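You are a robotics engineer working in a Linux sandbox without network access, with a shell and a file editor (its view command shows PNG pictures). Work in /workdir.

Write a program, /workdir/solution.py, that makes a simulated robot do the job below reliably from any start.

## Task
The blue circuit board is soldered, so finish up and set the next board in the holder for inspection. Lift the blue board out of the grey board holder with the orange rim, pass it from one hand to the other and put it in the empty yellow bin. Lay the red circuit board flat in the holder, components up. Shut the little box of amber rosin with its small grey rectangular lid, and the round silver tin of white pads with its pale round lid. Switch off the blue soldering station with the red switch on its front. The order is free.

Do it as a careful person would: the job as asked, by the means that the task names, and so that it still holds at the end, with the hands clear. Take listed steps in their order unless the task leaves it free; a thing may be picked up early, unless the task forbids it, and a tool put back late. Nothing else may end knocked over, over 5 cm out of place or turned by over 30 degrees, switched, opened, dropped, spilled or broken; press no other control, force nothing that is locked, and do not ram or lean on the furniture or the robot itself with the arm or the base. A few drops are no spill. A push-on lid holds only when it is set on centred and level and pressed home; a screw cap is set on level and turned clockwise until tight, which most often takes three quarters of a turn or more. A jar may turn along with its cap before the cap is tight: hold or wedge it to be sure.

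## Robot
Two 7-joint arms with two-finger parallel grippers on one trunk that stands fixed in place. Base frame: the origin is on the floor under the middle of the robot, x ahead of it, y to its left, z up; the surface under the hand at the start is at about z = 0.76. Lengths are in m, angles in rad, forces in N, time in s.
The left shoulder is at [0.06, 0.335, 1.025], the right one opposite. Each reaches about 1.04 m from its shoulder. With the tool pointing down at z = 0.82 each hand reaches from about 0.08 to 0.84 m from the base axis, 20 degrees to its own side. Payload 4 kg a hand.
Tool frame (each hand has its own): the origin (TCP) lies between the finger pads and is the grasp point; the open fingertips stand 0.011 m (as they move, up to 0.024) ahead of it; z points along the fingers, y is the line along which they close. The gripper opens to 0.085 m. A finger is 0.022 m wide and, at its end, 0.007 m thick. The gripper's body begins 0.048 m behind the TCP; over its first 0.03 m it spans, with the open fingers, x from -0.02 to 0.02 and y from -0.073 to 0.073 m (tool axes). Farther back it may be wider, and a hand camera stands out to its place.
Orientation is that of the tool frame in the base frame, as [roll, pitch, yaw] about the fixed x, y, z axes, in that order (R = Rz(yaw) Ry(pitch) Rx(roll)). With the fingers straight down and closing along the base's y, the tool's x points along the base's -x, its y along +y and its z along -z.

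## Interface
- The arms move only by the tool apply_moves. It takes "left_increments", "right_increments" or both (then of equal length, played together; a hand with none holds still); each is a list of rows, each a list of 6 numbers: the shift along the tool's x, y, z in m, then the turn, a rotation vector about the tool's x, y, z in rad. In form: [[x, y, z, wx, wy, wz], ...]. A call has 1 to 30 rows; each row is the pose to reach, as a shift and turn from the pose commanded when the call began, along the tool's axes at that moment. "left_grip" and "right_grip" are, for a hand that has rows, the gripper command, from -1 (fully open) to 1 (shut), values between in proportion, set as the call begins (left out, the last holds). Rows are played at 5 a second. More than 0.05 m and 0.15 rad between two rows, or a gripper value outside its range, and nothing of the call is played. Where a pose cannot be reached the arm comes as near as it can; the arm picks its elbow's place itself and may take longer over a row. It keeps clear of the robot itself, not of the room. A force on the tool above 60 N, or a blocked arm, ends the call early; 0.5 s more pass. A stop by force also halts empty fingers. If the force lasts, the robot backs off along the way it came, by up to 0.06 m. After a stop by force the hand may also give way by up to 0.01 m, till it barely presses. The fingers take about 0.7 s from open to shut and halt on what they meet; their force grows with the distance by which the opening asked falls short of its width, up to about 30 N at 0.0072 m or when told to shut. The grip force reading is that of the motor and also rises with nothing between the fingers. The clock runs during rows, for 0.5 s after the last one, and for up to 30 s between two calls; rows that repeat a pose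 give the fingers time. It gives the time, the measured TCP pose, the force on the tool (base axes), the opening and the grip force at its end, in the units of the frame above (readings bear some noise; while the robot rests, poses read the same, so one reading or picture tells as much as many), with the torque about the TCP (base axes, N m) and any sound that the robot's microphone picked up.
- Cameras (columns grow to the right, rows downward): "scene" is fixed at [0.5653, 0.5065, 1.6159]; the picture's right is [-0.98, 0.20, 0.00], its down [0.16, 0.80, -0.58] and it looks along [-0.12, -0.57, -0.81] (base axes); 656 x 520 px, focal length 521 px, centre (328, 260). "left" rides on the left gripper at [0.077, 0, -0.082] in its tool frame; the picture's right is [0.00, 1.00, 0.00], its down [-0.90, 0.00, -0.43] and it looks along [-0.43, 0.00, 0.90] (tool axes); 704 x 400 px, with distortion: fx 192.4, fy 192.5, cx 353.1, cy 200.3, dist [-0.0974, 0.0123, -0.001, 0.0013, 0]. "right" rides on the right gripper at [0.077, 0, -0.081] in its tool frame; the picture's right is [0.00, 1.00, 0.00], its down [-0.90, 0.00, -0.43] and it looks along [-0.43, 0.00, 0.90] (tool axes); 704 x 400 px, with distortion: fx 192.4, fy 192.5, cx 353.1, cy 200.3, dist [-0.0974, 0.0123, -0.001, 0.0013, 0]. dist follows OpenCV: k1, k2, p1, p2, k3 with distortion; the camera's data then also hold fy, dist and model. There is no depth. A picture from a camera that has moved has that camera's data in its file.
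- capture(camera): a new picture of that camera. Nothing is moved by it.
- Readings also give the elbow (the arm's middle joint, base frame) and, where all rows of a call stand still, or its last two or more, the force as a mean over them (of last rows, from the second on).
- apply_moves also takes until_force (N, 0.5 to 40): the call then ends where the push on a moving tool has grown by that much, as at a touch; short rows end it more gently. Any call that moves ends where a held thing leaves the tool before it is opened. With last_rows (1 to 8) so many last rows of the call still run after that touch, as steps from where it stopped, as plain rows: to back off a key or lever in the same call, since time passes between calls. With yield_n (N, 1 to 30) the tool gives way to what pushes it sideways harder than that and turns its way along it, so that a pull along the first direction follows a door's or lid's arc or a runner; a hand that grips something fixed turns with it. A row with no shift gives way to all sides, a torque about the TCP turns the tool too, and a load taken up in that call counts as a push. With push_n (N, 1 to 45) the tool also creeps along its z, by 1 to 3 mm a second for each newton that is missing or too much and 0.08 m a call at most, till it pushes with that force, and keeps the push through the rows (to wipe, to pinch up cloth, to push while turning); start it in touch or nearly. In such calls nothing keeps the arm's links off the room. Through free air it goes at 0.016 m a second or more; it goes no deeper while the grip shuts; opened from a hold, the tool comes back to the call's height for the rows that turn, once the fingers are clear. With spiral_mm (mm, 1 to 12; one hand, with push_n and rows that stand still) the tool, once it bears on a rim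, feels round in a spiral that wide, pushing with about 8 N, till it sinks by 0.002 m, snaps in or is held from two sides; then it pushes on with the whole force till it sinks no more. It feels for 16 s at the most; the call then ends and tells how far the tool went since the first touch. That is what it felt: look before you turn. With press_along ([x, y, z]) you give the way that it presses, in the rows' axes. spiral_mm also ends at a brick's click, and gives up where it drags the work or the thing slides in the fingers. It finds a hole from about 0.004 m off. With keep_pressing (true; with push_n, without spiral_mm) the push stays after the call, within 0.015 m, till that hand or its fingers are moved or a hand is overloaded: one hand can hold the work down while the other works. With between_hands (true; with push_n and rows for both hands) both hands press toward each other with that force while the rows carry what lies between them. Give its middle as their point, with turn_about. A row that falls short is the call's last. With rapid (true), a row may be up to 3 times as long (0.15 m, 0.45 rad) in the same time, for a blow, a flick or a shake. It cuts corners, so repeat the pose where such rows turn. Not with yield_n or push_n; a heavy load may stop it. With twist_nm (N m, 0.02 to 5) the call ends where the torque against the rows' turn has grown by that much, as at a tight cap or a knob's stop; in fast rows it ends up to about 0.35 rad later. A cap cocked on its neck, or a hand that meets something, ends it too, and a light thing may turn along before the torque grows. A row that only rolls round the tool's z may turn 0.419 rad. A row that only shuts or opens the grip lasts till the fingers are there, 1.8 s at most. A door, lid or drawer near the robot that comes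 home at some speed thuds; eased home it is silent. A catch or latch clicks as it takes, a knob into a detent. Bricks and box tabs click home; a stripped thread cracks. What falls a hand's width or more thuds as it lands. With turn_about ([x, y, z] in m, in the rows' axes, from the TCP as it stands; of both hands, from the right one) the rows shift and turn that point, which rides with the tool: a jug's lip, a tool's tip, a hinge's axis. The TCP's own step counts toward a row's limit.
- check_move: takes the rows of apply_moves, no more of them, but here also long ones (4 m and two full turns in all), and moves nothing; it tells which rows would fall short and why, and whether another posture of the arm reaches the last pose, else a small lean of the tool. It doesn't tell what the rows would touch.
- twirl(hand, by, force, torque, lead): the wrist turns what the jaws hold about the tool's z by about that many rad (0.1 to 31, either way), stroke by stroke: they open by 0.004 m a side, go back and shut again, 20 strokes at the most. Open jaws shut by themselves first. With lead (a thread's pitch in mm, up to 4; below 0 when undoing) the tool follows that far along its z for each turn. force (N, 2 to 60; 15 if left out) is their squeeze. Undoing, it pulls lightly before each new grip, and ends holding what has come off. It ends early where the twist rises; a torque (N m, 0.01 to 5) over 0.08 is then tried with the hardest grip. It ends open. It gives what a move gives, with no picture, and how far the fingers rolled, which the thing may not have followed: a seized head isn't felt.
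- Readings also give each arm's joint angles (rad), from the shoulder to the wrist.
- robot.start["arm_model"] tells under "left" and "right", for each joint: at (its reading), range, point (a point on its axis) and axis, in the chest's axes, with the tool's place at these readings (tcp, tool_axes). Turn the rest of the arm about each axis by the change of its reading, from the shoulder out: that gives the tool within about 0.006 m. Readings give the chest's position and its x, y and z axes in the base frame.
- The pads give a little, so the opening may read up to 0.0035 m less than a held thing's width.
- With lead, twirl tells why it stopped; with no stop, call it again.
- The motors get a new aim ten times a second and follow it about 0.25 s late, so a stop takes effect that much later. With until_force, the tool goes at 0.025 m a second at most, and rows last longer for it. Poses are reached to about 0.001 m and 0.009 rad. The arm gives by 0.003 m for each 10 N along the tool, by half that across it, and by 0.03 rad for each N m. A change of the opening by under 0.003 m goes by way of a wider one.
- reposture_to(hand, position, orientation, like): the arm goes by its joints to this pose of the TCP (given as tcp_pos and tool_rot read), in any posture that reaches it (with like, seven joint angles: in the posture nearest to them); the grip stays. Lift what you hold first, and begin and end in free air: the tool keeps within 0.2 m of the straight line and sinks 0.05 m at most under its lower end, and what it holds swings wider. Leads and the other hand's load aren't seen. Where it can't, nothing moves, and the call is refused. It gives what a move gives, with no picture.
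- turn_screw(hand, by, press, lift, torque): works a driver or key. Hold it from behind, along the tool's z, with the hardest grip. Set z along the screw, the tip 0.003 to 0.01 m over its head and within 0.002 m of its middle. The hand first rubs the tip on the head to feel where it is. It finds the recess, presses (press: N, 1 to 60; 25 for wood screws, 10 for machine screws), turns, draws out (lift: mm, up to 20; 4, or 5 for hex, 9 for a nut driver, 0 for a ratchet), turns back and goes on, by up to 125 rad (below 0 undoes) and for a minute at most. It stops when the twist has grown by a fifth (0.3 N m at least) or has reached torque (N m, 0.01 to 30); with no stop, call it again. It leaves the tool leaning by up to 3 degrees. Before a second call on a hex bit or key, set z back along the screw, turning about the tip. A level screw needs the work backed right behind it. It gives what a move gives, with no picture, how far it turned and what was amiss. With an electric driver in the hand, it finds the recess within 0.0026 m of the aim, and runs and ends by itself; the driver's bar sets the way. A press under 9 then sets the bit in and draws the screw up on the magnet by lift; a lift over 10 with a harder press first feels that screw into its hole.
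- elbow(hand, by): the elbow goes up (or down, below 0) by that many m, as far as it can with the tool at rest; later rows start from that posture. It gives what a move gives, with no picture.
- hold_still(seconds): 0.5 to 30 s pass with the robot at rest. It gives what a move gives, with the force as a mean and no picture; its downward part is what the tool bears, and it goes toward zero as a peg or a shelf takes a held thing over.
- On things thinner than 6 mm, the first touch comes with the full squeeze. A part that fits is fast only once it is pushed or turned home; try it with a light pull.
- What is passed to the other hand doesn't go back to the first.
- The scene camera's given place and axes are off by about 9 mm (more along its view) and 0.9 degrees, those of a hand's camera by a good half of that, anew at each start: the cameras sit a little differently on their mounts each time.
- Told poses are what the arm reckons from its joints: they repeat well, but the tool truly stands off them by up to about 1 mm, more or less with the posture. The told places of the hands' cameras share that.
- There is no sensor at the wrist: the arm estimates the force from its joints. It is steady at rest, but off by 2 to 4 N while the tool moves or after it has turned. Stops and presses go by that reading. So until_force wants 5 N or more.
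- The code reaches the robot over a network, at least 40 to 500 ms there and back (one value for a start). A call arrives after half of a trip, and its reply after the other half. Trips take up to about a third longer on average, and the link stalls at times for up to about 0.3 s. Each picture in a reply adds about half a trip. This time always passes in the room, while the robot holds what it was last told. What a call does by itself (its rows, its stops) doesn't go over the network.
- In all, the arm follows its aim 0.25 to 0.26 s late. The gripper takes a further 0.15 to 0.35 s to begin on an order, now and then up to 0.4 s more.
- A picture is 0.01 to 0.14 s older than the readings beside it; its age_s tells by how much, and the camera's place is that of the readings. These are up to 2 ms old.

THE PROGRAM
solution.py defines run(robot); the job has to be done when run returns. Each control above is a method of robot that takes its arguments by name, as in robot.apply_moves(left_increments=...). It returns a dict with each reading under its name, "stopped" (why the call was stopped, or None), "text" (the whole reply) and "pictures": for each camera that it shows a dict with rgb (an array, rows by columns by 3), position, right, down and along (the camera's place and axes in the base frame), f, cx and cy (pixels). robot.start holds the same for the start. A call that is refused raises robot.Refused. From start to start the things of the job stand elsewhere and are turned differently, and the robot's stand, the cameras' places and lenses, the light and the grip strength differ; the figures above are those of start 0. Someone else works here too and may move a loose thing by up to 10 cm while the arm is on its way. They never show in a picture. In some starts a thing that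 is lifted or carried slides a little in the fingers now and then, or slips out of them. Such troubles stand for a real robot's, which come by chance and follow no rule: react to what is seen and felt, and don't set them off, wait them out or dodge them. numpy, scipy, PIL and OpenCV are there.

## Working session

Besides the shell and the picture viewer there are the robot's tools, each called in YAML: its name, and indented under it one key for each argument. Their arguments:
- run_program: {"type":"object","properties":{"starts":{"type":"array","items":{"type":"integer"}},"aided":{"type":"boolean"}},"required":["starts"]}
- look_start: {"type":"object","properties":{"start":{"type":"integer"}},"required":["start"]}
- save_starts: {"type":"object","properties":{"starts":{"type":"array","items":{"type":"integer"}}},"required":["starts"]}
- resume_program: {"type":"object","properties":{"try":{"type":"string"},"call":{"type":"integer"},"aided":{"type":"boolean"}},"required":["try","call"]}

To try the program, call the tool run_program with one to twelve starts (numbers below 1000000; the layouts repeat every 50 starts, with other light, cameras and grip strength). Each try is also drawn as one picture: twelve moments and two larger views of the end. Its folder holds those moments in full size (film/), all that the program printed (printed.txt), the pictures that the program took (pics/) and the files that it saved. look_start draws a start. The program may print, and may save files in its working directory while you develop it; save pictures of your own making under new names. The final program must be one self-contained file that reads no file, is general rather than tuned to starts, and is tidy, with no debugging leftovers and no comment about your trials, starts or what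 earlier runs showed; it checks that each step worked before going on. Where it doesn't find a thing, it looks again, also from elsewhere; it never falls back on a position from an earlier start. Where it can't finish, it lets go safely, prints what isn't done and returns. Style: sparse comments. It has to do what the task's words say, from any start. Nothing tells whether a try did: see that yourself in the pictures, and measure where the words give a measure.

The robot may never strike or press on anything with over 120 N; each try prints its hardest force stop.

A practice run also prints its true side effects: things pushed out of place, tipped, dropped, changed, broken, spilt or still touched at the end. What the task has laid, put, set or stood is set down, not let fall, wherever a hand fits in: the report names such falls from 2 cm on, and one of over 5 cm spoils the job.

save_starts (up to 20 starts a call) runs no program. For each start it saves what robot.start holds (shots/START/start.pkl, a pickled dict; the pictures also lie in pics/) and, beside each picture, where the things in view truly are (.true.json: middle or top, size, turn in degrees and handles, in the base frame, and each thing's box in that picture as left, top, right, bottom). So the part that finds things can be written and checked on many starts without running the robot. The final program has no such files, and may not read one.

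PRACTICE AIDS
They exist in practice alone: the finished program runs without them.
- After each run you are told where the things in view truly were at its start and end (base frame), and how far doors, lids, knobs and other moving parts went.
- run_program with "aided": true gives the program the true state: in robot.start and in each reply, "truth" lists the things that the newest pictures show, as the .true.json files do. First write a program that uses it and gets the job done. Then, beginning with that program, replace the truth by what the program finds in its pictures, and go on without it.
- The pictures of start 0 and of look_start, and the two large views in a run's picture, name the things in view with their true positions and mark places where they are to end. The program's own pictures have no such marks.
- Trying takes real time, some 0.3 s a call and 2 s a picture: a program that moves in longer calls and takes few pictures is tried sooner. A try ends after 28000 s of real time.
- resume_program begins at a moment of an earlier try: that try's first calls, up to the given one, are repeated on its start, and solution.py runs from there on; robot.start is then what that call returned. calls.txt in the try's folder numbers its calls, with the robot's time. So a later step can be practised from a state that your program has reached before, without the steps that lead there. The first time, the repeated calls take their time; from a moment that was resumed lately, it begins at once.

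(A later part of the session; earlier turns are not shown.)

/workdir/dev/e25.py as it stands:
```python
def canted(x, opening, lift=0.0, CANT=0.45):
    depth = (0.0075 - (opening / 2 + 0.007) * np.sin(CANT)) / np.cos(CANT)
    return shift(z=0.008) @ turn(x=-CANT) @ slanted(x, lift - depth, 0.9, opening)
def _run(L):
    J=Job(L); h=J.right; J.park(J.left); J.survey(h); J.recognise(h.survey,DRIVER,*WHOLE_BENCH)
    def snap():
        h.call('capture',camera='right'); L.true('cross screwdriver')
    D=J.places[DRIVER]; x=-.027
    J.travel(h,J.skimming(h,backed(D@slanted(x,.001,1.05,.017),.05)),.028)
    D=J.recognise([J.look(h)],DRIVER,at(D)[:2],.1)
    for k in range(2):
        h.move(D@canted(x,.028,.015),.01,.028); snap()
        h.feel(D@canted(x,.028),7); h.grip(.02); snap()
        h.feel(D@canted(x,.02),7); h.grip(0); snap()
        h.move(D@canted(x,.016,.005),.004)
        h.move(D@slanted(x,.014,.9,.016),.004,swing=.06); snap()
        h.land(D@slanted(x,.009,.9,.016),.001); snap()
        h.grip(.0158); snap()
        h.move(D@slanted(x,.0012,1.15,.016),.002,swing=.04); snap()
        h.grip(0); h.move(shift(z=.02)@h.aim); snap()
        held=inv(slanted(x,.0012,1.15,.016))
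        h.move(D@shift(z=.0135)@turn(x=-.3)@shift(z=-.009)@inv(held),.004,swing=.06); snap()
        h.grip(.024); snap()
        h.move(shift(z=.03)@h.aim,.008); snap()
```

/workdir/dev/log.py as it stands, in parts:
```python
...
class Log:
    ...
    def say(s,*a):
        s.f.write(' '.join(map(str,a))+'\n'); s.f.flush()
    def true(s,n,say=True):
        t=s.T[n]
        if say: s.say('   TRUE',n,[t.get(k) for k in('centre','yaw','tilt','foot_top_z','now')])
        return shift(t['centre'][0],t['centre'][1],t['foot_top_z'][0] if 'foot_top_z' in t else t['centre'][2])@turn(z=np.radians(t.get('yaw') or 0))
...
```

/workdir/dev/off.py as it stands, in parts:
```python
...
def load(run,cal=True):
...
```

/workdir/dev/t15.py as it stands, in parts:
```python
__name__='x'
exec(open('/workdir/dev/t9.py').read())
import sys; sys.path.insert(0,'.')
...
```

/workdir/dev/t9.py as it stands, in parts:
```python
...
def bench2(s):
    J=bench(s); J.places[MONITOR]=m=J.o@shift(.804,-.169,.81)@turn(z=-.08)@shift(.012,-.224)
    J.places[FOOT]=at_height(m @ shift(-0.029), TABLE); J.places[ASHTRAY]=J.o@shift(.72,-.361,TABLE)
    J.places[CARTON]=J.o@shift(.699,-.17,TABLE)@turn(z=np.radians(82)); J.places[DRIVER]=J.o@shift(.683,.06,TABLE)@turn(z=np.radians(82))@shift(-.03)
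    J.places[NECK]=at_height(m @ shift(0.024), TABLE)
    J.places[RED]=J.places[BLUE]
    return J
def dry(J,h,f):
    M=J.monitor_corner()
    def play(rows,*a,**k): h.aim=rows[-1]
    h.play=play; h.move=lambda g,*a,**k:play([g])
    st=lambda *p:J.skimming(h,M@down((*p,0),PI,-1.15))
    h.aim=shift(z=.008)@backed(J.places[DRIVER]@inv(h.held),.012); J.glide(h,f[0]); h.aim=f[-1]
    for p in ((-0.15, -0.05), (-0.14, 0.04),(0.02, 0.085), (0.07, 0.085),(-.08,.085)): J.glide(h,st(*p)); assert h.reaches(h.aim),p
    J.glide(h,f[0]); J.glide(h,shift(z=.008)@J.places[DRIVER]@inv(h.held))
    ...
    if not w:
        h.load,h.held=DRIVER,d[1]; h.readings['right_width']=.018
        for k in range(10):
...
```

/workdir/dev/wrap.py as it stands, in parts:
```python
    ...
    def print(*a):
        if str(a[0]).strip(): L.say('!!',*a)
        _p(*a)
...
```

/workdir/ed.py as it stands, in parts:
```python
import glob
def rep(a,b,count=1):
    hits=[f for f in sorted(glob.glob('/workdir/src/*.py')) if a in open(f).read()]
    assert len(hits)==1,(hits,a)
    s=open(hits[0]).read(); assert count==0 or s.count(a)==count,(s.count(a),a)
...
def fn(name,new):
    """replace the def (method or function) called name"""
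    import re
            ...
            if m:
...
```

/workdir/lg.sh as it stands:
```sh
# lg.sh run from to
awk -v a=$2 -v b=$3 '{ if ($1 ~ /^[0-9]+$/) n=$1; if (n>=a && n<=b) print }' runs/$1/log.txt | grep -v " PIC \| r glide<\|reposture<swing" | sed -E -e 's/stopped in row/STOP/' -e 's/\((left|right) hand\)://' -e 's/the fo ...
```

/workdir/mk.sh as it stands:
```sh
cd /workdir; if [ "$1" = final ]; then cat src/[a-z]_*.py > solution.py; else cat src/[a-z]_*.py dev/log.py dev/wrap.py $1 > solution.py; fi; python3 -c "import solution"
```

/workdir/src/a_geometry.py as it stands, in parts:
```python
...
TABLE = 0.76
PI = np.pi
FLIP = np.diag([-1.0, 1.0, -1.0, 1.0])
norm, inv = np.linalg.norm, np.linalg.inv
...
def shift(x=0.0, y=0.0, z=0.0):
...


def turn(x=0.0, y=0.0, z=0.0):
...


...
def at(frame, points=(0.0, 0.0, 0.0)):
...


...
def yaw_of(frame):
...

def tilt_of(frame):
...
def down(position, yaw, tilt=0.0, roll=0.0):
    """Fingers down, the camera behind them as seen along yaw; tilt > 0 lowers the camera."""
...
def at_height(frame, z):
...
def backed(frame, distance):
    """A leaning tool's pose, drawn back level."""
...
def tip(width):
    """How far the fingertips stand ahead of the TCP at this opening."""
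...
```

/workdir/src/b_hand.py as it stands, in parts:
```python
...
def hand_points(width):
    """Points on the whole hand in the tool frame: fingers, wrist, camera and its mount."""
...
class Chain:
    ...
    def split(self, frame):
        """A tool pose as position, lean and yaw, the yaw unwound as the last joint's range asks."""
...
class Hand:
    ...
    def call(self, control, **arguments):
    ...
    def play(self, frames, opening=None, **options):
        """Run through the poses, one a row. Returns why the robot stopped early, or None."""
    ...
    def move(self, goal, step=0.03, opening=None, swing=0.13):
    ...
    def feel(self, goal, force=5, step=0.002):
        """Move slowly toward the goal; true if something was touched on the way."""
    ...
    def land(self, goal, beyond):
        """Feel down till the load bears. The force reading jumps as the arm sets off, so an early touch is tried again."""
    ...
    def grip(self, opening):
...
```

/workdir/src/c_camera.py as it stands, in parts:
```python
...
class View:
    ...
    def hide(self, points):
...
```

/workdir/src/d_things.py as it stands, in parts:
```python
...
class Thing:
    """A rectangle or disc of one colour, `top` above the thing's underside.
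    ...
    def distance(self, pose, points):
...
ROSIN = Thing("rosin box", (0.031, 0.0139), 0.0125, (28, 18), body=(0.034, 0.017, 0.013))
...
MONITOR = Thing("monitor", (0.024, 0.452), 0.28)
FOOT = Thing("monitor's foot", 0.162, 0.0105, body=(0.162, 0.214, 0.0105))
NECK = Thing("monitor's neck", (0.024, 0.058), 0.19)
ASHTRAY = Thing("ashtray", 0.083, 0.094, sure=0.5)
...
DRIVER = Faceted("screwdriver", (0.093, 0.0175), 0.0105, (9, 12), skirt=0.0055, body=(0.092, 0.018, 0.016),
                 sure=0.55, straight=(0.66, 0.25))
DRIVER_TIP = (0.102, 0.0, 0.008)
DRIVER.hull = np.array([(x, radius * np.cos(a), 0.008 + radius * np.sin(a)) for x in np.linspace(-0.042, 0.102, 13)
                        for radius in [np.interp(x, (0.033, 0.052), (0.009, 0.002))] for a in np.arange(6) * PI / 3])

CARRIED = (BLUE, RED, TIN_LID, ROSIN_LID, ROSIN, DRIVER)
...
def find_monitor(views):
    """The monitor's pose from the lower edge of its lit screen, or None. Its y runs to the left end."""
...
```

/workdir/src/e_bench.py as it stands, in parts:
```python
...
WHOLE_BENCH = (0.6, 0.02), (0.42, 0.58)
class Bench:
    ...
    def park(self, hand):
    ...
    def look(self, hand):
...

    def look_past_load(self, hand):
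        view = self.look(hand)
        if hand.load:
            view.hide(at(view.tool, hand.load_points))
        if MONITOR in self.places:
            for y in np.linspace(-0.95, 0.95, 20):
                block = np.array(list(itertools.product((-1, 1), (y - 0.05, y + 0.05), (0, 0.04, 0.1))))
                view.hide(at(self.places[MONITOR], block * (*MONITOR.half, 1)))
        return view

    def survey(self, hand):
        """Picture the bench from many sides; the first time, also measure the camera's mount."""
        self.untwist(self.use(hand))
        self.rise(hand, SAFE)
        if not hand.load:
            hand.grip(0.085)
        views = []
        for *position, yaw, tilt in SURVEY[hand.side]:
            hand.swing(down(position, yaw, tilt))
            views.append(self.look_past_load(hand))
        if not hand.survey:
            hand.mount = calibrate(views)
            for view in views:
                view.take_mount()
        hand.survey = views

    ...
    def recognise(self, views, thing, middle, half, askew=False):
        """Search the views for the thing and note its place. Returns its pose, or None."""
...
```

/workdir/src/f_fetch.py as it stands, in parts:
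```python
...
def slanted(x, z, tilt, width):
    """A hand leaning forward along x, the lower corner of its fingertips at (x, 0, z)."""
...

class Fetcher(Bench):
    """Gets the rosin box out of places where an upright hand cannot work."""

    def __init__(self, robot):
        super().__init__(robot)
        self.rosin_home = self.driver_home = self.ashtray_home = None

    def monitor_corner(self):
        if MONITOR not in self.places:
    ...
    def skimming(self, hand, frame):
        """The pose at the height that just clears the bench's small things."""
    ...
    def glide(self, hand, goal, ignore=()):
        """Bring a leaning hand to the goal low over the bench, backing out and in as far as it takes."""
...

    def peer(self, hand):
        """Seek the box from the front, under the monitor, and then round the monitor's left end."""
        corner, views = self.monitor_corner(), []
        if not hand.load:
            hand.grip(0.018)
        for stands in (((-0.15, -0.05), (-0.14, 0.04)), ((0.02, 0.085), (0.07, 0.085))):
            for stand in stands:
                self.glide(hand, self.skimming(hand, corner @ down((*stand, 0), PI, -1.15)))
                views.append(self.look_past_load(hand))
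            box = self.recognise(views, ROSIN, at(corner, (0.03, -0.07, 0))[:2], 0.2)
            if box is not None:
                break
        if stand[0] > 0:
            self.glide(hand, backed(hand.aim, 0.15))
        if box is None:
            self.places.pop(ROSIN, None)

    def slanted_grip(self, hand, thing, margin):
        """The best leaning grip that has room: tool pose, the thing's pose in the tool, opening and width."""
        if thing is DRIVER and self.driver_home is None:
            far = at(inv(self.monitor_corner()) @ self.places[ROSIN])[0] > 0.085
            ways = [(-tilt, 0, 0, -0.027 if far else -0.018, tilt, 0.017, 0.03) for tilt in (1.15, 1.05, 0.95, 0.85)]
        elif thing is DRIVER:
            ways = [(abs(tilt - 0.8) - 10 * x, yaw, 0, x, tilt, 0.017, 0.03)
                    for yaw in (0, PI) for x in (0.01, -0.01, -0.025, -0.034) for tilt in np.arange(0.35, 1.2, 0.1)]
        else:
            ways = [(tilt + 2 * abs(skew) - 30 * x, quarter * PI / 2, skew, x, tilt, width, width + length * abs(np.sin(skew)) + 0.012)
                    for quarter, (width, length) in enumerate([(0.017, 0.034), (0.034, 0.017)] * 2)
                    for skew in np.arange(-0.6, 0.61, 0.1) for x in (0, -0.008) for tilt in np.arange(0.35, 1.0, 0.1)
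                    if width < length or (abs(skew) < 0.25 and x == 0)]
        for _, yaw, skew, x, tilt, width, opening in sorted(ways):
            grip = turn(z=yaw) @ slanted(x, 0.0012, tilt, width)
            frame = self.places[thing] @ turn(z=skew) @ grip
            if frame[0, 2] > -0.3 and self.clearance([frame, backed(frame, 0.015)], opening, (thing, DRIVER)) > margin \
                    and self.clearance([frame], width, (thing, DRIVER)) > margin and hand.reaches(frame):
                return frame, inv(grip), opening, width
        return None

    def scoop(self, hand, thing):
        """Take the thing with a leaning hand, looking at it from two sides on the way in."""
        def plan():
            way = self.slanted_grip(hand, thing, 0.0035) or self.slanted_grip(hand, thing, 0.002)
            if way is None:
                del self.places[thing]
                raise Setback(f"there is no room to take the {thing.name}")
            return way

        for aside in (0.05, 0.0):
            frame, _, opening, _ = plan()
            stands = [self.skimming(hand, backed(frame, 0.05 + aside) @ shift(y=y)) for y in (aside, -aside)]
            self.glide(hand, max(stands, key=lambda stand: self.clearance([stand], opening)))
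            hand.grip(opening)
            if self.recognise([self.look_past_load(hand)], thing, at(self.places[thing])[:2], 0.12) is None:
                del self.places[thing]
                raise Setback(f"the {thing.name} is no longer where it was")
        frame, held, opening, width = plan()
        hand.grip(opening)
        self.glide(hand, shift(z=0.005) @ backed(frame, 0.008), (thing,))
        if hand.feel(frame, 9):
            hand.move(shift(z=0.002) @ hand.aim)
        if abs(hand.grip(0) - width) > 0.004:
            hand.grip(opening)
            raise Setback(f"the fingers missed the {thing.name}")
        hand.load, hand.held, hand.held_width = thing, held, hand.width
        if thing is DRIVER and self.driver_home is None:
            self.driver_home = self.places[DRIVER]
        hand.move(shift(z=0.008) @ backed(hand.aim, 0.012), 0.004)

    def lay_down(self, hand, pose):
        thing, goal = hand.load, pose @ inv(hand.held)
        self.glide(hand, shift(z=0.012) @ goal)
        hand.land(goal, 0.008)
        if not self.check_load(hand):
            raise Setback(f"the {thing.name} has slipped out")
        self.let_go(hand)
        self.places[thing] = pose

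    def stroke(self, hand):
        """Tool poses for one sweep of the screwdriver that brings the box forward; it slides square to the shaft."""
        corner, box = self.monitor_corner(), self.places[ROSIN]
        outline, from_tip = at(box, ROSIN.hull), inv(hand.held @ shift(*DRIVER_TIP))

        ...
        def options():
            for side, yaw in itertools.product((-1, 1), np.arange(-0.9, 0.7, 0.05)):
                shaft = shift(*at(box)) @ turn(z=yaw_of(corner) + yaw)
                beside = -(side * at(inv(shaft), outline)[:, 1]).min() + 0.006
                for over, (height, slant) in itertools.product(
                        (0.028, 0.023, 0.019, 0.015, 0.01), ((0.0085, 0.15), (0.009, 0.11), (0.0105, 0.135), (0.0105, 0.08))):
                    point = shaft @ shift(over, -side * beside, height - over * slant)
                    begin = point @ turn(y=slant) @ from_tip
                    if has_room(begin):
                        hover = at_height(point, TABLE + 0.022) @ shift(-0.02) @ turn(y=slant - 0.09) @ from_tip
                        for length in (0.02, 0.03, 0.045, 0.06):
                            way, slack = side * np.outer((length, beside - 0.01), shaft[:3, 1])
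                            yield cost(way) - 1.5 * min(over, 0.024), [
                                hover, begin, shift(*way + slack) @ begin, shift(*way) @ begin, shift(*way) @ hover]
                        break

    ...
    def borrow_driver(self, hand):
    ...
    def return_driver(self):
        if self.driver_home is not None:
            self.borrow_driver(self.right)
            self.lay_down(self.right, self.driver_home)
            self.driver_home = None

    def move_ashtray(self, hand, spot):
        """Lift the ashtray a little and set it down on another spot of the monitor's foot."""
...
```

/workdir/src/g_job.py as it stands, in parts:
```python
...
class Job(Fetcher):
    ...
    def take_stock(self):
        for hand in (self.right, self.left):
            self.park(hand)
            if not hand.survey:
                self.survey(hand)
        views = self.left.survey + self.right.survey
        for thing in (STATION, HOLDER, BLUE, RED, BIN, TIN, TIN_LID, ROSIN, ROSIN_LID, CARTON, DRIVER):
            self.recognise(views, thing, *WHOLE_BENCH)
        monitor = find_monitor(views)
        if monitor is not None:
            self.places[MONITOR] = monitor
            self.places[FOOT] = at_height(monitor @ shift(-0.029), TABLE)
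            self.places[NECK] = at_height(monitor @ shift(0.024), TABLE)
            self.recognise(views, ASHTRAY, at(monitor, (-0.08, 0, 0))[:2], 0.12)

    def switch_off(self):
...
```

run_program:
  starts: [5]
  aided: true

```text
start 5: the program ran to its end; ended at 94 s after 58 calls; force stops 0; side effects: screwdriver is still touched; picture: runs/032_start5/film.png
truly, at the start (base frame, m): blue power board middle [0.63, 0.12, 0.779], turned -90.0 degrees; yellow parts bin middle [0.37, 0.344, 0.79], turned 12.0 degrees; salvaged circuit board middle [0.487, 0.023, 0.765], turned 166.0 degrees; board holder bed top [0.63, 0.12, 0.774], turned -90.0 degrees; rosin box middle [0.922, -0.188, 0.766], turned -145.0 degrees; alcohol pad tin middle [0.477, 0.15, 0.771], turned 56.0 degrees; soldering station switch middle [0.793, 0.134, 0.803], turned to 12.0 degrees (shut -12.0, open 12.0); rechargeable cell middle [0.628, 0.331, 0.767], turned -113.0 degrees; rechargeable cell middle [0.616, 0.364, 0.767], turned -82.0 degrees; alcohol tin lid middle [0.37, 0.12, 0.761], turned -90.0 degrees; iron cord middle [0.67, 0.245, 0.771]; battery lock slider middle [0.359, -0.181, 0.791], slid to 0.0 (shut 0.0, open 0.003); board holder middle [0.63, 0.12, 0.77], turned -90.0 degrees; soldering iron middle [0.756, 0.29, 0.803], turned -90.0 degrees; laptop fan wheel middle [0.399, -0.204, 0.785], turned to 0.0 degrees (shut 0.0, open 360.0); dust brush middle [0.574, 0.058, 0.765], turned 90.0 degrees
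truly, at the end (base frame, m): blue power board middle [0.63, 0.12, 0.779], turned -90.0 degrees; yellow parts bin middle [0.37, 0.344, 0.79], turned 12.0 degrees; salvaged circuit board middle [0.487, 0.023, 0.765], turned 166.0 degrees; board holder bed top [0.63, 0.12, 0.774], turned -90.0 degrees; rosin box middle [0.922, -0.188, 0.766], turned -145.0 degrees; alcohol pad tin middle [0.477, 0.15, 0.771], turned 56.0 degrees; soldering station switch middle [0.793, 0.134, 0.803], turned to 12.0 degrees (shut -12.0, open 12.0); cross screwdriver middle [0.73, 0.111, 0.768], turned 87.0 degrees; paste pot lid middle [0.8, 0.055, 0.78], turned -90.0 degrees; thermal paste pot middle [0.8, 0.055, 0.769], turned -90.0 degrees; board holder middle [0.63, 0.12, 0.77], turned -90.0 degrees; solid state drive middle [0.835, -0.038, 0.763], turned -6.0 degrees; paste spreader middle [0.71, 0.18, 0.764], turned -82.0 degrees; iron heat dial middle [0.783, 0.174, 0.8], turned to -120.0 degrees (shut -120.0, open 120.0); dust brush middle [0.574, 0.058, 0.765], turned 90.0 degrees; screw carton lid middle [0.749, -0.12, 0.777], turned -98.0 degrees
truly, parts that move: soldering station switch turns from -12 (shut) to 12 (open) degrees: 12 at the start, 12 to 12 on the way, 12 at the end; battery lock slider slides from 0 (shut) to 3 (open) mm: 0 at the start, 0 to 0 on the way, 0 at the end; laptop fan wheel turns from 0 (shut) to 360 (open) degrees: 0 at the start, 0 to 0 on the way, 0 at the end; pad plus key slides from 0 (shut) to 3 (open) mm: -0 at the start, -0 to -0 on the way, -0 at the end; pad minus key slides from 0 (shut) to 3 (open) mm: -0 at the start, -0 to -0 on the way, -0 at the end; pad enter key slides from 0 (shut) to 3 (open) mm: -0 at the start, -0 to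 -0 on the way, -0 at the end; pad three key slides from 0 (shut) to 3 (open) mm: -0 at the start, -0 to -0 on the way, -0 at the end; pad six key slides from 0 (shut) to 3 (open) mm: -0 at the start, -0 to -0 on the way, -0 at the end
```

```bash
cd /workdir && sh lg.sh 032_start5 38 200 125 | sed -E 's/ q .*[0-9]( STOP|$)/\1/; s/TRUE cross screwdriver//' | head -70
```

```text
40 71s r move<travel<_run 718.0 -13.9 810.2 | -3.13 -1.05 1.42 F -4.9 5.0 0.8 w 27.6
  ## rec screwdriver 729.8 77.7 760.2 yaw 82.0 tilt 0.0 ERR -3.2 -32.3 0.2 yaw 0.0 tt 0 shares [1.0, 0.26, 0.09, 0.29, 0.36]
42 74s r move<_run 707.2 41.7 804.5 | 2.49 -0.79 1.93 F -2.6 3.6 -0.7 w 27.6
    [[0.733, 0.11, 0.768], 82.0, 0, [0.76, 0.776], None]
44 76s r feel<_run 713.2 41.3 791.0 | 2.49 -0.79 1.93 F -2.1 0.4 1.8 w 27.6
45 78s r grip<_run 713.3 41.2 791.3 | 2.49 -0.78 1.93 F -1.1 -0.1 0.1 w 19.6
    [[0.733, 0.11, 0.768], 82.0, 0, [0.76, 0.776], None]
47 79s r feel<_run 713.8 39.9 790.3 | 2.49 -0.78 1.93 F 0.3 -0.8 0.6 w 19.6
48 81s r grip<_run 714.7 40.6 789.8 | 2.49 -0.78 1.93 F 0.9 -1.3 1.5 w 15.6
    [[0.734, 0.11, 0.768], 84.0, 2, [0.76, 0.776], None]
50 82s r move<_run 712.2 40.7 793.7 | 2.49 -0.78 1.93 F 0.1 -1.4 -0.2 w 15.6
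51 85s r move<_run 724.1 38.8 798.2 | -0.90 1.43 F 0.5 -0.3 -0.3 w 15.6
    [[0.733, 0.11, 0.775], 83.0, 27, [0.763, 0.787], None]
53 87s r feel<land<_run 724.4 39.3 793.5 | -0.90 1.43 F -1.3 0.7 3.9 w 15.6
    [[0.733, 0.11, 0.77], 83.0, 27, [0.758, 0.782], None]
55 89s r grip<_run 724.6 38.9 791.7 | -0.90 1.43 F -0.3 1.0 1.0 w 15.9
    [[0.729, 0.111, 0.768], 87.0, 0, [0.76, 0.776], None]
57 92s r move<_run 724.3 33.8 786.5 | -1.15 1.43 F -2.0 0.6 7.7 w 17.2
58 94s r move<_run 724.1 33.5 786.1 | -1.16 1.44 F -0.7 0.2 12.3 w 17.6
Traceback (most recent call last):
  File "solution.py", line 1528, in run
    try: _run(L)
         ~~~~^^^
  File "solution.py", line 1553, in _run
    h.move(D@slanted(x,.0012,1.15,.016),.002,swing=.04); snap()
    ~~~~~~^^^^^^^^^^^^^^^^^^^^^^^^^^^^^^^^^^^^^^^^^^^^^
  File "solution.py", line 234, in move
    raise Setback(f"the {self.side} hand did not arrive ({stopped or 'out of reach'})")
<run_path>.Setback: the right hand did not arrive (out of reach)

   TRUE blue power board [[0.63, 0.12, 0.779], -90.0, 0, [0.774, 0.785], None]
   TRUE salvaged circuit board [[0.487, 0.023, 0.765], 166.0, 0, [0.76, 0.771], None]
   TRUE board holder [[0.63, 0.12, 0.77], -90.0, 0, [0.76, 0.78], None]
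   TRUE yellow parts bin [[0.37, 0.344, 0.79], 12.0, 0, [0.76, 0.82], None]
   TRUE alcohol pad tin [[0.477, 0.15, 0.771], 56.0, 0, [0.76, 0.783], None]
   TRUE alcohol tin lid [[0.37, 0.12, 0.761], -90.0, 0, [0.76, 0.763], None]
   TRUE rosin box [[0.922, -0.188, 0.766], -145.0, 0, [0.76, 0.773], None]
   TRUE rosin box lid [[0.64, -0.23, 0.762], -90.0, 0, [0.76, 0.764], None]
   TRUE soldering station switch [[0.793, 0.134, 0.803], None, None, None, 12.0]
    [[0.73, 0.111, 0.768], 87.0, 0, [0.76, 0.776], None]
```

```bash
cd /workdir && python3 - <<'E'
s=open('dev/e25.py').read()
a=s.index("        h.land(D@slanted"); b=s.index("        h.grip(0); h.move(shift(z=.02)")
s=s[:a]+'''        h.grip((.013,.0138)[k]); snap()
        h.feel(D@slanted(x,.004,1.15,.016),35,.002); snap()
        for z in (.002,0,-.002,-.004): h.feel(D@slanted(x,z,1.15,.016),35,.001)
        h.play([D@slanted(x,.0012,1.15,.016)]*2); snap()
'''+s[b:]
open('dev/e25.py','w').write(s)
E
sh mk.sh dev/e25.py
```

```text
(no output)
```

run_program:
  starts: [5]
  aided: true

```text
start 5: the program ran to its end; ended at 144 s after 103 calls; force stops 0; side effects: none; picture: runs/033_start5/film.png
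truly, at the start (base frame, m): blue power board middle [0.63, 0.12, 0.779], turned -90.0 degrees; yellow parts bin middle [0.37, 0.344, 0.79], turned 12.0 degrees; salvaged circuit board middle [0.487, 0.023, 0.765], turned 166.0 degrees; board holder bed top [0.63, 0.12, 0.774], turned -90.0 degrees; rosin box middle [0.922, -0.188, 0.766], turned -145.0 degrees; alcohol pad tin middle [0.477, 0.15, 0.771], turned 56.0 degrees; soldering station switch middle [0.793, 0.134, 0.803], turned to 12.0 degrees (shut -12.0, open 12.0); rechargeable cell middle [0.628, 0.331, 0.767], turned -113.0 degrees; rechargeable cell middle [0.616, 0.364, 0.767], turned -82.0 degrees; alcohol tin lid middle [0.37, 0.12, 0.761], turned -90.0 degrees; iron cord middle [0.67, 0.245, 0.771]; battery lock slider middle [0.359, -0.181, 0.791], slid to 0.0 (shut 0.0, open 0.003); board holder middle [0.63, 0.12, 0.77], turned -90.0 degrees; soldering iron middle [0.756, 0.29, 0.803], turned -90.0 degrees; laptop fan wheel middle [0.399, -0.204, 0.785], turned to 0.0 degrees (shut 0.0, open 360.0); dust brush middle [0.574, 0.058, 0.765], turned 90.0 degrees
truly, at the end (base frame, m): blue power board middle [0.63, 0.12, 0.779], turned -90.0 degrees; yellow parts bin middle [0.37, 0.344, 0.79], turned 12.0 degrees; salvaged circuit board middle [0.487, 0.023, 0.765], turned 166.0 degrees; board holder bed top [0.63, 0.12, 0.774], turned -90.0 degrees; rosin box middle [0.922, -0.188, 0.766], turned -145.0 degrees; alcohol pad tin middle [0.477, 0.15, 0.771], turned 56.0 degrees; soldering station switch middle [0.793, 0.134, 0.803], turned to 12.0 degrees (shut -12.0, open 12.0); cross screwdriver middle [0.732, 0.109, 0.768], turned 84.0 degrees; paste pot lid middle [0.8, 0.055,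 0.78], turned -90.0 degrees; thermal paste pot middle [0.8, 0.055, 0.769], turned -90.0 degrees; board holder middle [0.63, 0.12, 0.77], turned -90.0 degrees; solid state drive middle [0.835, -0.038, 0.763], turned -6.0 degrees; iron heat dial middle [0.783, 0.174, 0.8], turned to -120.0 degrees (shut -120.0, open 120.0); paste spreader middle [0.71, 0.18, 0.764], turned -82.0 degrees; dust brush middle [0.574, 0.058, 0.765], turned 90.0 degrees; screw carton lid middle [0.749, -0.12, 0.777], turned -98.0 degrees
truly, parts that move: soldering station switch turns from -12 (shut) to 12 (open) degrees: 12 at the start, 12 to 12 on the way, 12 at the end; battery lock slider slides from 0 (shut) to 3 (open) mm: 0 at the start, 0 to 0 on the way, 0 at the end; laptop fan wheel turns from 0 (shut) to 360 (open) degrees: 0 at the start, 0 to 0 on the way, 0 at the end; pad plus key slides from 0 (shut) to 3 (open) mm: -0 at the start, -0 to -0 on the way, -0 at the end; pad minus key slides from 0 (shut) to 3 (open) mm: -0 at the start, -0 to -0 on the way, -0 at the end; pad enter key slides from 0 (shut) to 3 (open) mm: -0 at the start, -0 to -0 on the way, -0 at the end; pad three key slides from 0 (shut) to 3 (open) mm: -0 at the start, -0 to -0 on the way, -0 at the end; pad six key slides from 0 (shut) to 3 (open) mm: -0 at the start, -0 to -0 on the way, -0 at the end
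```

```bash
cd /workdir && sh lg.sh 033_start5 48 200 145 | sed -E 's/ q .*[0-9]( STOP|$)/\1/; s/TRUE cross screwdriver//' | grep -v TRUE | head -70
```

```text
48 80s r grip<_run 713.9 40.2 789.6 | 2.48 -0.79 1.93 F 0.3 -2.4 0.7 w 15.6
    [[0.733, 0.11, 0.768], 83.0, 1, [0.76, 0.776], None]
50 82s r move<_run 712.4 40.1 793.3 | 2.48 -0.79 1.93 F 0.5 -2.0 -1.1 w 15.6
51 84s r move<_run 723.7 38.4 797.6 | -0.90 1.43 F 0.6 -0.2 -1.1 w 15.6
    [[0.733, 0.109, 0.774], 83.0, 26, [0.762, 0.786], None]
53 86s r grip<_run 723.9 38.3 797.8 | -0.90 1.43 F -0.1 -1.1 -0.4 w 15.6
    [[0.733, 0.109, 0.774], 83.0, 26, [0.762, 0.786], None]
55 89s r feel<_run 723.7 33.3 789.3 | 3.13 -1.16 1.44 F -0.4 2.5 7.0 w 15.6
    [[0.734, 0.109, 0.769], 83.0, 27, [0.758, 0.78], None]
57 92s r feel<_run 724.5 33.0 784.0 | -1.16 1.43 F 1.2 -2.9 8.5 w 15.6
58 93s r feel<_run 724.2 32.8 780.2 | -3.13 -1.15 1.42 F 0.7 -0.2 7.0 w 15.6
59 94s r feel<_run 724.3 32.9 779.4 | -3.13 -1.15 1.42 F 0.1 0.5 9.0 w 15.6
60 95s r feel<_run 724.3 32.8 779.3 | -1.15 1.43 F -1.0 -0.6 12.1 w 15.6
61 96s r _run 724.1 32.8 779.3 | -1.15 1.43 F 2.0 1.1 9.5 w 15.6
    [[0.735, 0.109, 0.769], 82.0, 30, [0.758, 0.78], None]
63 99s r grip<_run 723.8 32.8 779.3 | -1.15 1.43 F -0.8 1.2 10.2 w 15.6
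64 100s r move<_run 720.6 33.7 791.1 | -3.13 -1.14 1.42 F -0.2 0.4 -0.3 w 15.6
65 101s r move<_run 725.0 32.3 799.6 | -1.15 1.43 F 0.5 0.4 -0.9 w 15.6
    [[0.735, 0.109, 0.789], 82.0, 30, [0.778, 0.8], None]
67 103s r move<_run 720.5 33.0 786.0 | 2.50 -1.06 2.01 F 1.3 -0.3 -0.9 w 15.6
    [[0.735, 0.109, 0.776], 82.0, 13, [0.766, 0.786], None]
69 105s r grip<_run 720.6 33.2 786.0 | 2.50 -1.06 2.01 F 0.1 -0.4 -0.1 w 24.4
    [[0.733, 0.108, 0.768], 84.0, 0, [0.76, 0.776], None]
71 107s r move<_run 720.7 33.5 816.0 | 2.50 -1.06 2.01 F 0.9 0.8 -0.5 w 24.4
    [[0.733, 0.108, 0.768], 84.0, 0, [0.76, 0.776], None]
73 109s r move<_run 707.7 41.1 805.4 | 2.48 -0.78 1.93 F 1.4 -2.2 -0.8 w 28.4
    [[0.733, 0.108, 0.768], 84.0, 0, [0.76, 0.776], None]
75 112s r feel<_run 714.2 40.2 791.6 | 2.48 -0.78 1.93 F -0.5 2.0 -1.3 w 28.4
76 113s r grip<_run 714.1 40.1 791.6 | 2.48 -0.78 1.93 F -0.6 2.4 -0.3 w 20.4
    [[0.733, 0.108, 0.768], 84.0, 0, [0.76, 0.776], None]
78 115s r feel<_run 714.6 39.2 790.5 | 2.48 -0.78 1.93 F 0.2 -1.0 -0.4 w 20.4
79 116s r grip<_run 714.5 39.2 790.4 | 2.48 -0.78 1.93 F 1.1 -1.7 -0.8 w 15.6
    [[0.734, 0.108, 0.768], 84.0, 1, [0.76, 0.776], None]
81 118s r move<_run 713.3 39.9 793.7 | 2.48 -0.78 1.93 F 0.7 -1.6 -1.0 w 15.6
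82 120s r move<_run 724.7 38.0 798.6 | -0.90 1.43 F 1.0 -1.9 -0.6 w 15.6
    [[0.733, 0.109, 0.774], 84.0, 27, [0.762, 0.786], None]
84 122s r grip<_run 724.7 37.9 798.8 | -0.90 1.43 F 0.0 -1.2 -1.3 w 15.6
    [[0.733, 0.109, 0.774], 84.0, 27, [0.762, 0.786], None]
86 125s r feel<_run 724.7 33.3 789.6 | 3.13 -1.15 1.44 F 0.7 2.7 7.7 w 15.6
    [[0.734, 0.109, 0.769], 83.0, 29, [0.758, 0.78], None]
88 128s r feel<_run 724.6 32.6 782.7 | 3.13 -1.16 1.44 F 1.4 -0.3 6.1 w 15.6
89 129s r feel<_run 724.5 32.7 780.6 | -1.16 1.44 F -0.7 -1.1 4.5 w 15.6
90 130s r feel<_run 724.5 32.8 779.3 | -1.16 1.43 F 0.3 -0.5 9.4 w 15.6
91 131s r feel<_run 724.5 32.7 779.3 | -1.16 1.43 F -1.2 0.4 8.6 w 15.6
92 132s r _run 724.5 32.8 779.4 | -3.13 -1.15 1.42 F 0.2 1.5 5.4 w 15.6
    [[0.735, 0.109, 0.769], 82.0, 30, [0.758, 0.78], None]
94 134s r grip<_run 724.3 32.9 779.4 | -1.15 1.42 F 1.5 1.5 6.5 w 15.6
95 136s r move<_run 721.5 33.2 794.1 | -3.13 -1.14 1.41 F -1.5 1.3 -2.5 w 15.6
96 137s r move<_run 724.6 32.7 799.6 | -1.15 1.42 F -1.0 0.8 -3.6 w 15.6
    [[0.735, 0.109, 0.789], 82.0, 30, [0.778, 0.8], None]
98 139s r move<_run 720.3 33.9 784.7 | 2.49 -1.06 2.02 F -0.6 1.5 -1.7 w 15.6
    [[0.734, 0.11, 0.775], 82.0, 13, [0.765, 0.784], None]
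100 141s r grip<_run 720.6 33.9 785.0 | 2.49 -1.06 2.02 F -0.4 0.1 -1.7 w 24.4
    [[0.732, 0.109, 0.768], 84.0, 0, [0.76, 0.776], None]
102 143s r move<_run 720.9 33.0 815.2 | 2.49 -1.06 2.02 F -0.8 -0.2 -4.4 w 24.4
    [[0.732, 0.109, 0.768], 84.0, 0, [0.76, 0.776], None]
    [[0.732, 0.109, 0.768], 84.0, 0, [0.76, 0.776], None]
```

```bash
cd /workdir && python3 - <<'E'
exec(open('/workdir/dev/off.py').read())
for r in '029_start5 029_start12 029_start9 029_start21 029_start30 029_start38 030_start71 030_start21 030_start59 030_start62 030_start88 030_start117 030_start74'.split():
    V=load('runs/'+r); out=[]
    P=[v for v in V if 'peer' in v.who]
    sets=[V[:16]]+[[a,b] for a,b in zip(P,P[1:]) if norm(at(a.tool-P[0].tool))<.01][:5]
    for S in sets:
        T=S[-1].s['truth']['monitor']; M=find_monitor(S)
        out.append('None' if M is None else '%.0f %.0f %.1f'%(*(at(M@shift(-.029))-T['centre'])[:2]*1000,np.degrees(yaw_of(M))-T['yaw']-90))
    print(r,' | '.join(out))
E
```

```text
Traceback (most recent call last):
  File "<stdin>", line 7, in <module>
KeyError: 'monitor'
```

```bash
cd /workdir && python3 - <<'E'
exec(open('/workdir/dev/off.py').read())
for r in '029_start5 029_start12 029_start9 029_start21 029_start30 029_start38 030_start71 030_start21 030_start59 030_start62 030_start88 030_start117 030_start74'.split():
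    V=load('runs/'+r); out=[]
    P=[v for v in V if 'peer' in v.who]
    sets=[V[:16]]+[[a,b] for a,b in zip(P,P[1:]) if norm(at(a.tool-P[0].tool))<.01][:5]
    for S in sets:
        T=S[-1].s['truth'].get('monitor') or dict(centre=np.array(S[-1].s['truth']['board holder']['centre'])+(.189,-.46,0),yaw=-95); M=find_monitor(S)
        out.append('None' if M is None else '%.0f %.0f %.1f'%(*(at(M@shift(-.029))-T['centre'])[:2]*1000,np.degrees(yaw_of(M))-T['yaw']-90))
    print(r,' | '.join(out))
E
```

```text
029_start5 -1 -1 0.3 | -2 -0 0.4 | -3 -1 0.2 | -3 -1 0.1 | -3 -1 0.3 | -3 -1 0.2
029_start12 -3 1 0.3 | -4 0 0.1 | -2 -1 0.1 | -2 -1 0.5 | -2 -1 0.3 | -2 -0 0.1
029_start9 -1 1 0.3 | -1 0 0.6 | -1 1 0.6 | -1 1 0.5 | -0 1 0.5 | -0 0 0.6
029_start21 -1 1 0.4 | -1 0 0.9 | -1 -0 0.8 | -1 -0 0.6 | -1 -0 0.5 | -1 0 0.7
029_start30 -3 1 0.4 | -3 -0 0.5 | -4 -0 0.6 | -4 -1 0.5 | -4 -1 0.4 | -4 -1 0.5
029_start38 -1 0 0.3 | -2 -1 0.2 | -1 -1 0.2 | -2 -2 0.2 | -1 -2 0.3 | -2 -2 0.2
030_start71 -0 1 0.3 | 0 1 0.2 | -1 -1 0.2 | -0 -1 0.3 | -0 -2 0.2 | -0 -1 0.2
030_start21 -2 1 0.3 | -1 -0 0.6 | -2 -0 0.6 | -1 -0 0.7 | -2 -0 0.5 | -1 0 0.5
030_start59 -5 -1 0.1 | -5 -1 0.2 | -9 2 -0.1 | -5 -1 -0.2 | -5 -1 -0.2 | -4 -1 -0.2
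030_start62 -1 1 0.4 | -2 -0 0.3 | 0 0 0.3 | -1 -0 0.3 | 0 0 0.3
030_start88 -1 0 0.2 | 0 -0 0.1 | 2 1 0.5 | 3 1 0.3 | 3 1 0.4 | 3 1 0.4
030_start117 -1 0 0.3 | -0 0 0.3
030_start74 -0 -1 0.2 | -1 -1 -0.0
```

```bash
cd /workdir && python3 - <<'E'
from ed import *
fn('look_past_load','''
    def masked(self, view):
        """The view without what the load and the monitor hide."""
        if view.hand.load:
            view.hide(at(view.tool, view.hand.load_points))
        if MONITOR in self.places:
            for y in np.linspace(-0.95, 0.95, 20):
                block = np.array(list(itertools.product((-1, 1), (y - 0.05, y + 0.05), (0, 0.04, 0.1))))
                view.hide(at(self.places[MONITOR], block * (*MONITOR.half, 1)))
        return view

    def note_monitor(self, views):
        monitor = find_monitor(views)
        if monitor is not None:
            self.places[MONITOR] = monitor
            self.places[FOOT] = at_height(monitor @ shift(-0.028), TABLE)
            self.places[NECK] = at_height(monitor @ shift(0.033), TABLE)
''')
import re
for f in('src/e_bench.py','src/f_fetch.py'):
    s=open(f).read().replace('self.look_past_load(hand)','self.masked(self.look(hand))'); open(f,'w').write(s)
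rep('''        monitor = find_monitor(views)
        if monitor is not None:
            self.places[MONITOR] = monitor
            self.places[FOOT] = at_height(monitor @ shift(-0.029), TABLE)
            self.places[NECK] = at_height(monitor @ shift(0.024), TABLE)
            self.recognise(views, ASHTRAY, at(monitor, (-0.08, 0, 0))[:2], 0.12)
''','''        self.note_monitor(views)
        if MONITOR in self.places:
            self.recognise(views, ASHTRAY, at(self.places[FOOT], (-0.05, 0, 0))[:2], 0.12)
''')
fn('peer','''
    def peer(self, hand):
        """Seek the box from the front, under the monitor, and then round the monitor's left end."""
        def look_from(x, y):
            self.glide(hand, self.skimming(hand, self.monitor_corner() @ down((x, y, 0), PI, -1.15)))
            return self.look(hand)

        def found():
            middle = at(self.monitor_corner(), (0.03, -0.07, 0))[:2]
            return self.recognise([self.masked(view) for view in views], ROSIN, middle, 0.2) is not None

        if not hand.load:
            hand.grip(0.018)
        views = [look_from(-0.15, -0.05), look_from(-0.14, 0.04)]
        self.note_monitor(views)
        if not found():
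            views += [look_from(0.02, 0.085), look_from(0.07, 0.085)]
            self.glide(hand, backed(hand.aim, 0.15))
            if not found():
                self.places.pop(ROSIN, None)
''')
rep('''DRIVER.hull = np.array([(x, radius * np.cos(a), 0.008 + radius * np.sin(a)) for x in np.linspace(-0.042, 0.102, 13)
                        for radius in [np.interp(x, (0.033, 0.052), (0.009, 0.002))] for a in np.arange(6) * PI / 3])
''','''DRIVER.hull = np.array([(x, radius * np.sin(a), 0.008 + radius * np.cos(a)) for x in np.linspace(-0.042, 0.102, 17)
                        for radius in [0.009 if x < 0.05 else 0.002] for a in np.arange(6) * PI / 3])
''')
rep('NECK = Thing("monitor\'s neck", (0.024, 0.058), 0.19)','NECK = Thing("monitor\'s neck", (0.026, 0.06), 0.19)')
rep('''class Fetcher(Bench):''','''def canted(angle):
    """A roll about the axis of the lying screwdriver."""
    return shift(z=0.008) @ turn(x=-angle) @ shift(z=-0.008)


class Fetcher(Bench):''')
rep('tilt, 0.017, 0.03) for tilt in (1.15','tilt, 0.017, 0.028) for tilt in (1.15')
rep('''        self.glide(hand, shift(z=0.005) @ backed(frame, 0.008), (thing,))
        if hand.feel(frame, 9):
            hand.move(shift(z=0.002) @ hand.aim)
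''','''        if thing is DRIVER and self.driver_home is None:
            self.driver_home, held = self.places[DRIVER], held @ shift(z=0.0015)
            self.grip_flats(hand, frame)
        else:
            self.glide(hand, shift(z=0.005) @ backed(frame, 0.008), (thing,))
            if hand.feel(frame, 9):
                hand.move(shift(z=0.002) @ hand.aim)
''')
rep('''        if thing is DRIVER and self.driver_home is None:
            self.driver_home = self.places[DRIVER]
        hand.move(shift(z=0.008) @ backed(hand.aim, 0.012), 0.004)
''','''        hand.move(shift(z=0.008) @ backed(hand.aim, 0.012), 0.004)

    def grip_flats(self, hand, frame):
        """Catch the six-sided handle by two flats, between which it cannot roll, and press it deep into the fingers."""
        driver = self.places[DRIVER]
        x = at(inv(driver) @ frame, (-0.011, 0, tip(0.017)))[0]
        above, near, on = (driver @ canted(0.45) @ slanted(x, z, 0.9, 0.02) for z in (0.027, 0.0096, 0.0079))
        self.glide(hand, above, (DRIVER,))
        for pose, opening in ((near, 0.02), (on, 0.0125)):
            hand.feel(pose, 7)
            hand.grip(opening)
        hand.move(shift(z=0.004) @ on)
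        hand.move(driver @ slanted(x, 0.014, 0.9, 0.016), swing=0.06)
        hand.feel(shift(z=-0.001) @ frame, 30, 0.001)
''')
rep('''        if self.driver_home is not None:
            self.borrow_driver(self.right)
            self.lay_down(self.right, self.driver_home)
            self.driver_home = None
''','''        if self.driver_home is not None:
            self.borrow_driver(self.right)
            by_flats = self.right.held_width < 0.0168
            self.lay_down(self.right, self.driver_home @ shift(z=0.003) @ canted(0.33) if by_flats else self.driver_home)
            self.places[DRIVER], self.driver_home = self.driver_home, None
''')
rep('''                        hover = at_height(point, TABLE + 0.022) @ shift(-0.02) @ turn(y=slant - 0.09) @ from_tip
''','''                        way_in = [at_height(point, TABLE + 0.032) @ shift(x, side * y) @ turn(y=0.02) @ from_tip
                                  for x, y in ((-0.025, 0.008), (0, 0.008), (0, 0))]
''')
rep('''                                hover, begin, shift(*way + slack) @ begin, shift(*way) @ begin, shift(*way) @ hover]''',
'''                                *way_in, begin, shift(*way + slack) @ begin, shift(*way) @ begin, shift(*way) @ way_in[-1]]''')
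E
sed -i 's/m @ shift(0.024)/m @ shift(0.033)/; s/m @ shift(-0.029)/m @ shift(-0.028)/; s/h.load,h.held=DRIVER,d\[1\]/h.load,h.held=DRIVER,d[1]@shift(z=.0015)/; s/=.018$/=.0156/; s/dry(J,h,f)$/dry(J,h,f); f=f[2:]/' dev/t9.py; python3 dev/t9.py .08 .1
```

```text
5 [ 0.073 -0.065] None | driver True 0.4s
    yaw 0 over 28 slant 0.15 -> [ 0.073 -0.045] tip [ 0.101 -0.055] None 5.7s
    yaw -34 over 28 slant 0.15 -> [ 0.048 -0.082] tip [ 0.077 -0.09 ] None 6.1s
    yaw 0 over 23 slant 0.11 -> [ 0.048 -0.037] tip [ 0.071 -0.047] None 4.9s
    yaw -37 over 28 slant 0.15 -> [ 0.021 -0.073] tip [ 0.049 -0.082] head -7 tilt 0.95 open 48 w 17 6.4s
12 [ 0.065 -0.059] None | driver True 0.3s
    yaw -49 over 28 slant 0.15 -> [ 0.042 -0.079] tip [ 0.068 -0.093] None 8.0s
    yaw 0 over 28 slant 0.15 -> [ 0.042 -0.034] tip [ 0.07  -0.044] None 6.6s
    yaw -49 over 28 slant 0.15 -> [-0.003 -0.073] tip [ 0.023 -0.088] head -30 tilt 0.85 open 42 w 17 7.6s
38 [ 0.071 -0.023] None | driver True 0.8s
    yaw -34 over 28 slant 0.15 -> [ 0.037 -0.073] tip [ 0.066 -0.08 ] None 6.9s
    yaw 3 over 28 slant 0.15 -> [ 0.035 -0.028] tip [ 0.063 -0.037] None 6.4s
    yaw -37 over 28 slant 0.15 -> [ 0.008 -0.064] tip [ 0.036 -0.073] head -7 tilt 0.85 open 48 w 17 8.2s
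30 [ 0.105 -0.116] None | driver True 2.7s
    the screwdriver does not reach the rosin box
9 [ 0.107 -0.173] None | driver True 2.3s
    the screwdriver does not reach the rosin box
21 [ 0.101 -0.183] None | driver True 0.8s
    the screwdriver does not reach the rosin box
```

```bash
cd /workdir && cat > dev/t25.py <<'E'
__name__='x'
exec(open('/workdir/dev/t9.py').read())
for s,yaws in ((30,(0,)),(9,(-.2,-.3)),(21,(-.3,-.4))):
    J=bench2(s); h=J.right; M=J.monitor_corner(); J.places[ASHTRAY]=M@shift(-.058,-.278)
    d=J.slanted_grip(h,DRIVER,.003); h.load,h.held=DRIVER,d[1]@shift(z=.0015); h.readings['right_width']=.0156
    box=J.places[ROSIN]; outline, from_tip = at(box, ROSIN.hull), inv(h.held @ shift(*DRIVER_TIP)); side=1; print(s,'tilt',tilt_of(d[0]@FLIP))
    def rep(f):
        o=[]
        for nm,P in(('h',hand_points(.0156)),('d',h.load_points)):
            for t,p in J.places.items():
                c=t.distance(p,at(f,P)).min()
                if t not in(DRIVER,ROSIN) and c<.003: o.append('%s-%s %.1f'%(nm,t.name[-4:],c*1000))
        return o
    for yaw in yaws:
      shaft = shift(*at(box)) @ turn(z=yaw_of(M) + yaw); beside = -(side * at(inv(shaft), outline)[:, 1]).min() + 0.006
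      for over in(.015,.01):
        for height,slant in ((0.0085, 0.15), (0.0105, 0.135), (0.0105, 0.08)):
            point = shaft @ shift(over, -side * beside, height - over * slant)
            print(yaw,over,height,slant,rep(point @ turn(y=slant) @ from_tip),'| in',rep(at_height(point, TABLE + 0.032)@ turn(y=0.02) @ from_tip))
E
python3 dev/t25.py
```

```text
30 tilt 1.15
0 0.015 0.0085 0.15 ['d-foot 0.3'] | in []
0 0.015 0.0105 0.135 ['d-foot 1.2'] | in []
0 0.015 0.0105 0.08 ['h-foot 0.8', 'd-foot -2.3'] | in []
0 0.01 0.0085 0.15 ['d-foot 1.1'] | in []
0 0.01 0.0105 0.135 ['d-foot 1.3'] | in []
0 0.01 0.0105 0.08 ['h-foot 1.2', 'd-foot -2.6'] | in []
9 tilt 1.15
-0.2 0.015 0.0085 0.15 ['d-foot -3.7', 'd-neck 1.3'] | in ['d-neck 1.6']
-0.2 0.015 0.0105 0.135 ['d-foot -2.5', 'd-neck 1.3'] | in ['d-neck 1.6']
-0.2 0.015 0.0105 0.08 ['h-foot 0.8', 'd-foot -4.4', 'd-neck 1.5'] | in ['d-neck 1.6']
-0.2 0.01 0.0085 0.15 ['d-foot -3.0', 'd-neck 0.8'] | in ['d-neck 0.8']
-0.2 0.01 0.0105 0.135 ['d-foot -1.8', 'd-neck 0.8'] | in ['d-neck 0.8']
-0.2 0.01 0.0105 0.08 ['h-foot 1.2', 'd-foot -4.7', 'd-neck 0.7'] | in ['d-neck 0.8']
-0.3 0.015 0.0085 0.15 ['d-foot -3.7'] | in ['h-itor 1.4']
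-0.3 0.015 0.0105 0.135 ['d-foot -2.5'] | in ['h-itor 1.4']
-0.3 0.015 0.0105 0.08 ['h-foot 0.8', 'd-foot -4.4'] | in ['h-itor 1.4']
-0.3 0.01 0.0085 0.15 ['d-foot -3.0'] | in []
-0.3 0.01 0.0105 0.135 ['d-foot -1.8'] | in []
-0.3 0.01 0.0105 0.08 ['h-foot 1.2', 'd-foot -4.7'] | in []
21 tilt 1.15
-0.3 0.015 0.0085 0.15 ['d-foot -3.7'] | in []
-0.3 0.015 0.0105 0.135 ['d-foot -2.5'] | in []
-0.3 0.015 0.0105 0.08 ['h-foot 0.8', 'd-foot -5.1'] | in []
-0.3 0.01 0.0085 0.15 ['d-foot -4.2'] | in []
-0.3 0.01 0.0105 0.135 ['d-foot -3.0'] | in []
-0.3 0.01 0.0105 0.08 ['h-foot 1.2', 'd-foot -4.7'] | in []
-0.4 0.015 0.0085 0.15 ['d-foot -3.7'] | in ['h-itor 1.0']
-0.4 0.015 0.0105 0.135 ['d-foot -2.5'] | in ['h-itor 1.0']
-0.4 0.015 0.0105 0.08 ['h-foot 0.8', 'd-foot -4.6'] | in ['h-itor 1.0']
-0.4 0.01 0.0085 0.15 ['d-foot -3.0'] | in []
-0.4 0.01 0.0105 0.135 ['d-foot -2.0'] | in []
-0.4 0.01 0.0105 0.08 ['h-foot 1.2', 'd-foot -4.7'] | in []
```

```bash
cd /workdir && cat > dev/e25.py <<'E'

def _run(L):
    J=Job(L); h=J.right; J.park(J.left); J.survey(h); J.recognise(h.survey,DRIVER,*WHOLE_BENCH); J.note_monitor(h.survey)
    J.places[ROSIN]=shift(1.0,-.25,TABLE)
    def snap():
        h.call('capture',camera='right'); L.true('cross screwdriver')
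    J.borrow_driver(h); snap()
    E=shift(.749,-.12,TABLE+.018)@turn(z=np.radians(-8))@shift(-.024)
    P=lambda x,z:E@shift(-x,0,z-.008)@inv(h.held)
    J.glide(h,P(.07,.02)); snap()
    for x in (.065,.056,.052,.049,.046,.043,.04,.036,.03):
        h.move(P(x,.012)); h.move(P(x,0),.003); L.say('x',x); snap(); h.move(P(x,.012))
    L.true('screw carton lid')
    J.return_driver(); snap()
E
sh mk.sh dev/e25.py
```

```text
(no output)
```

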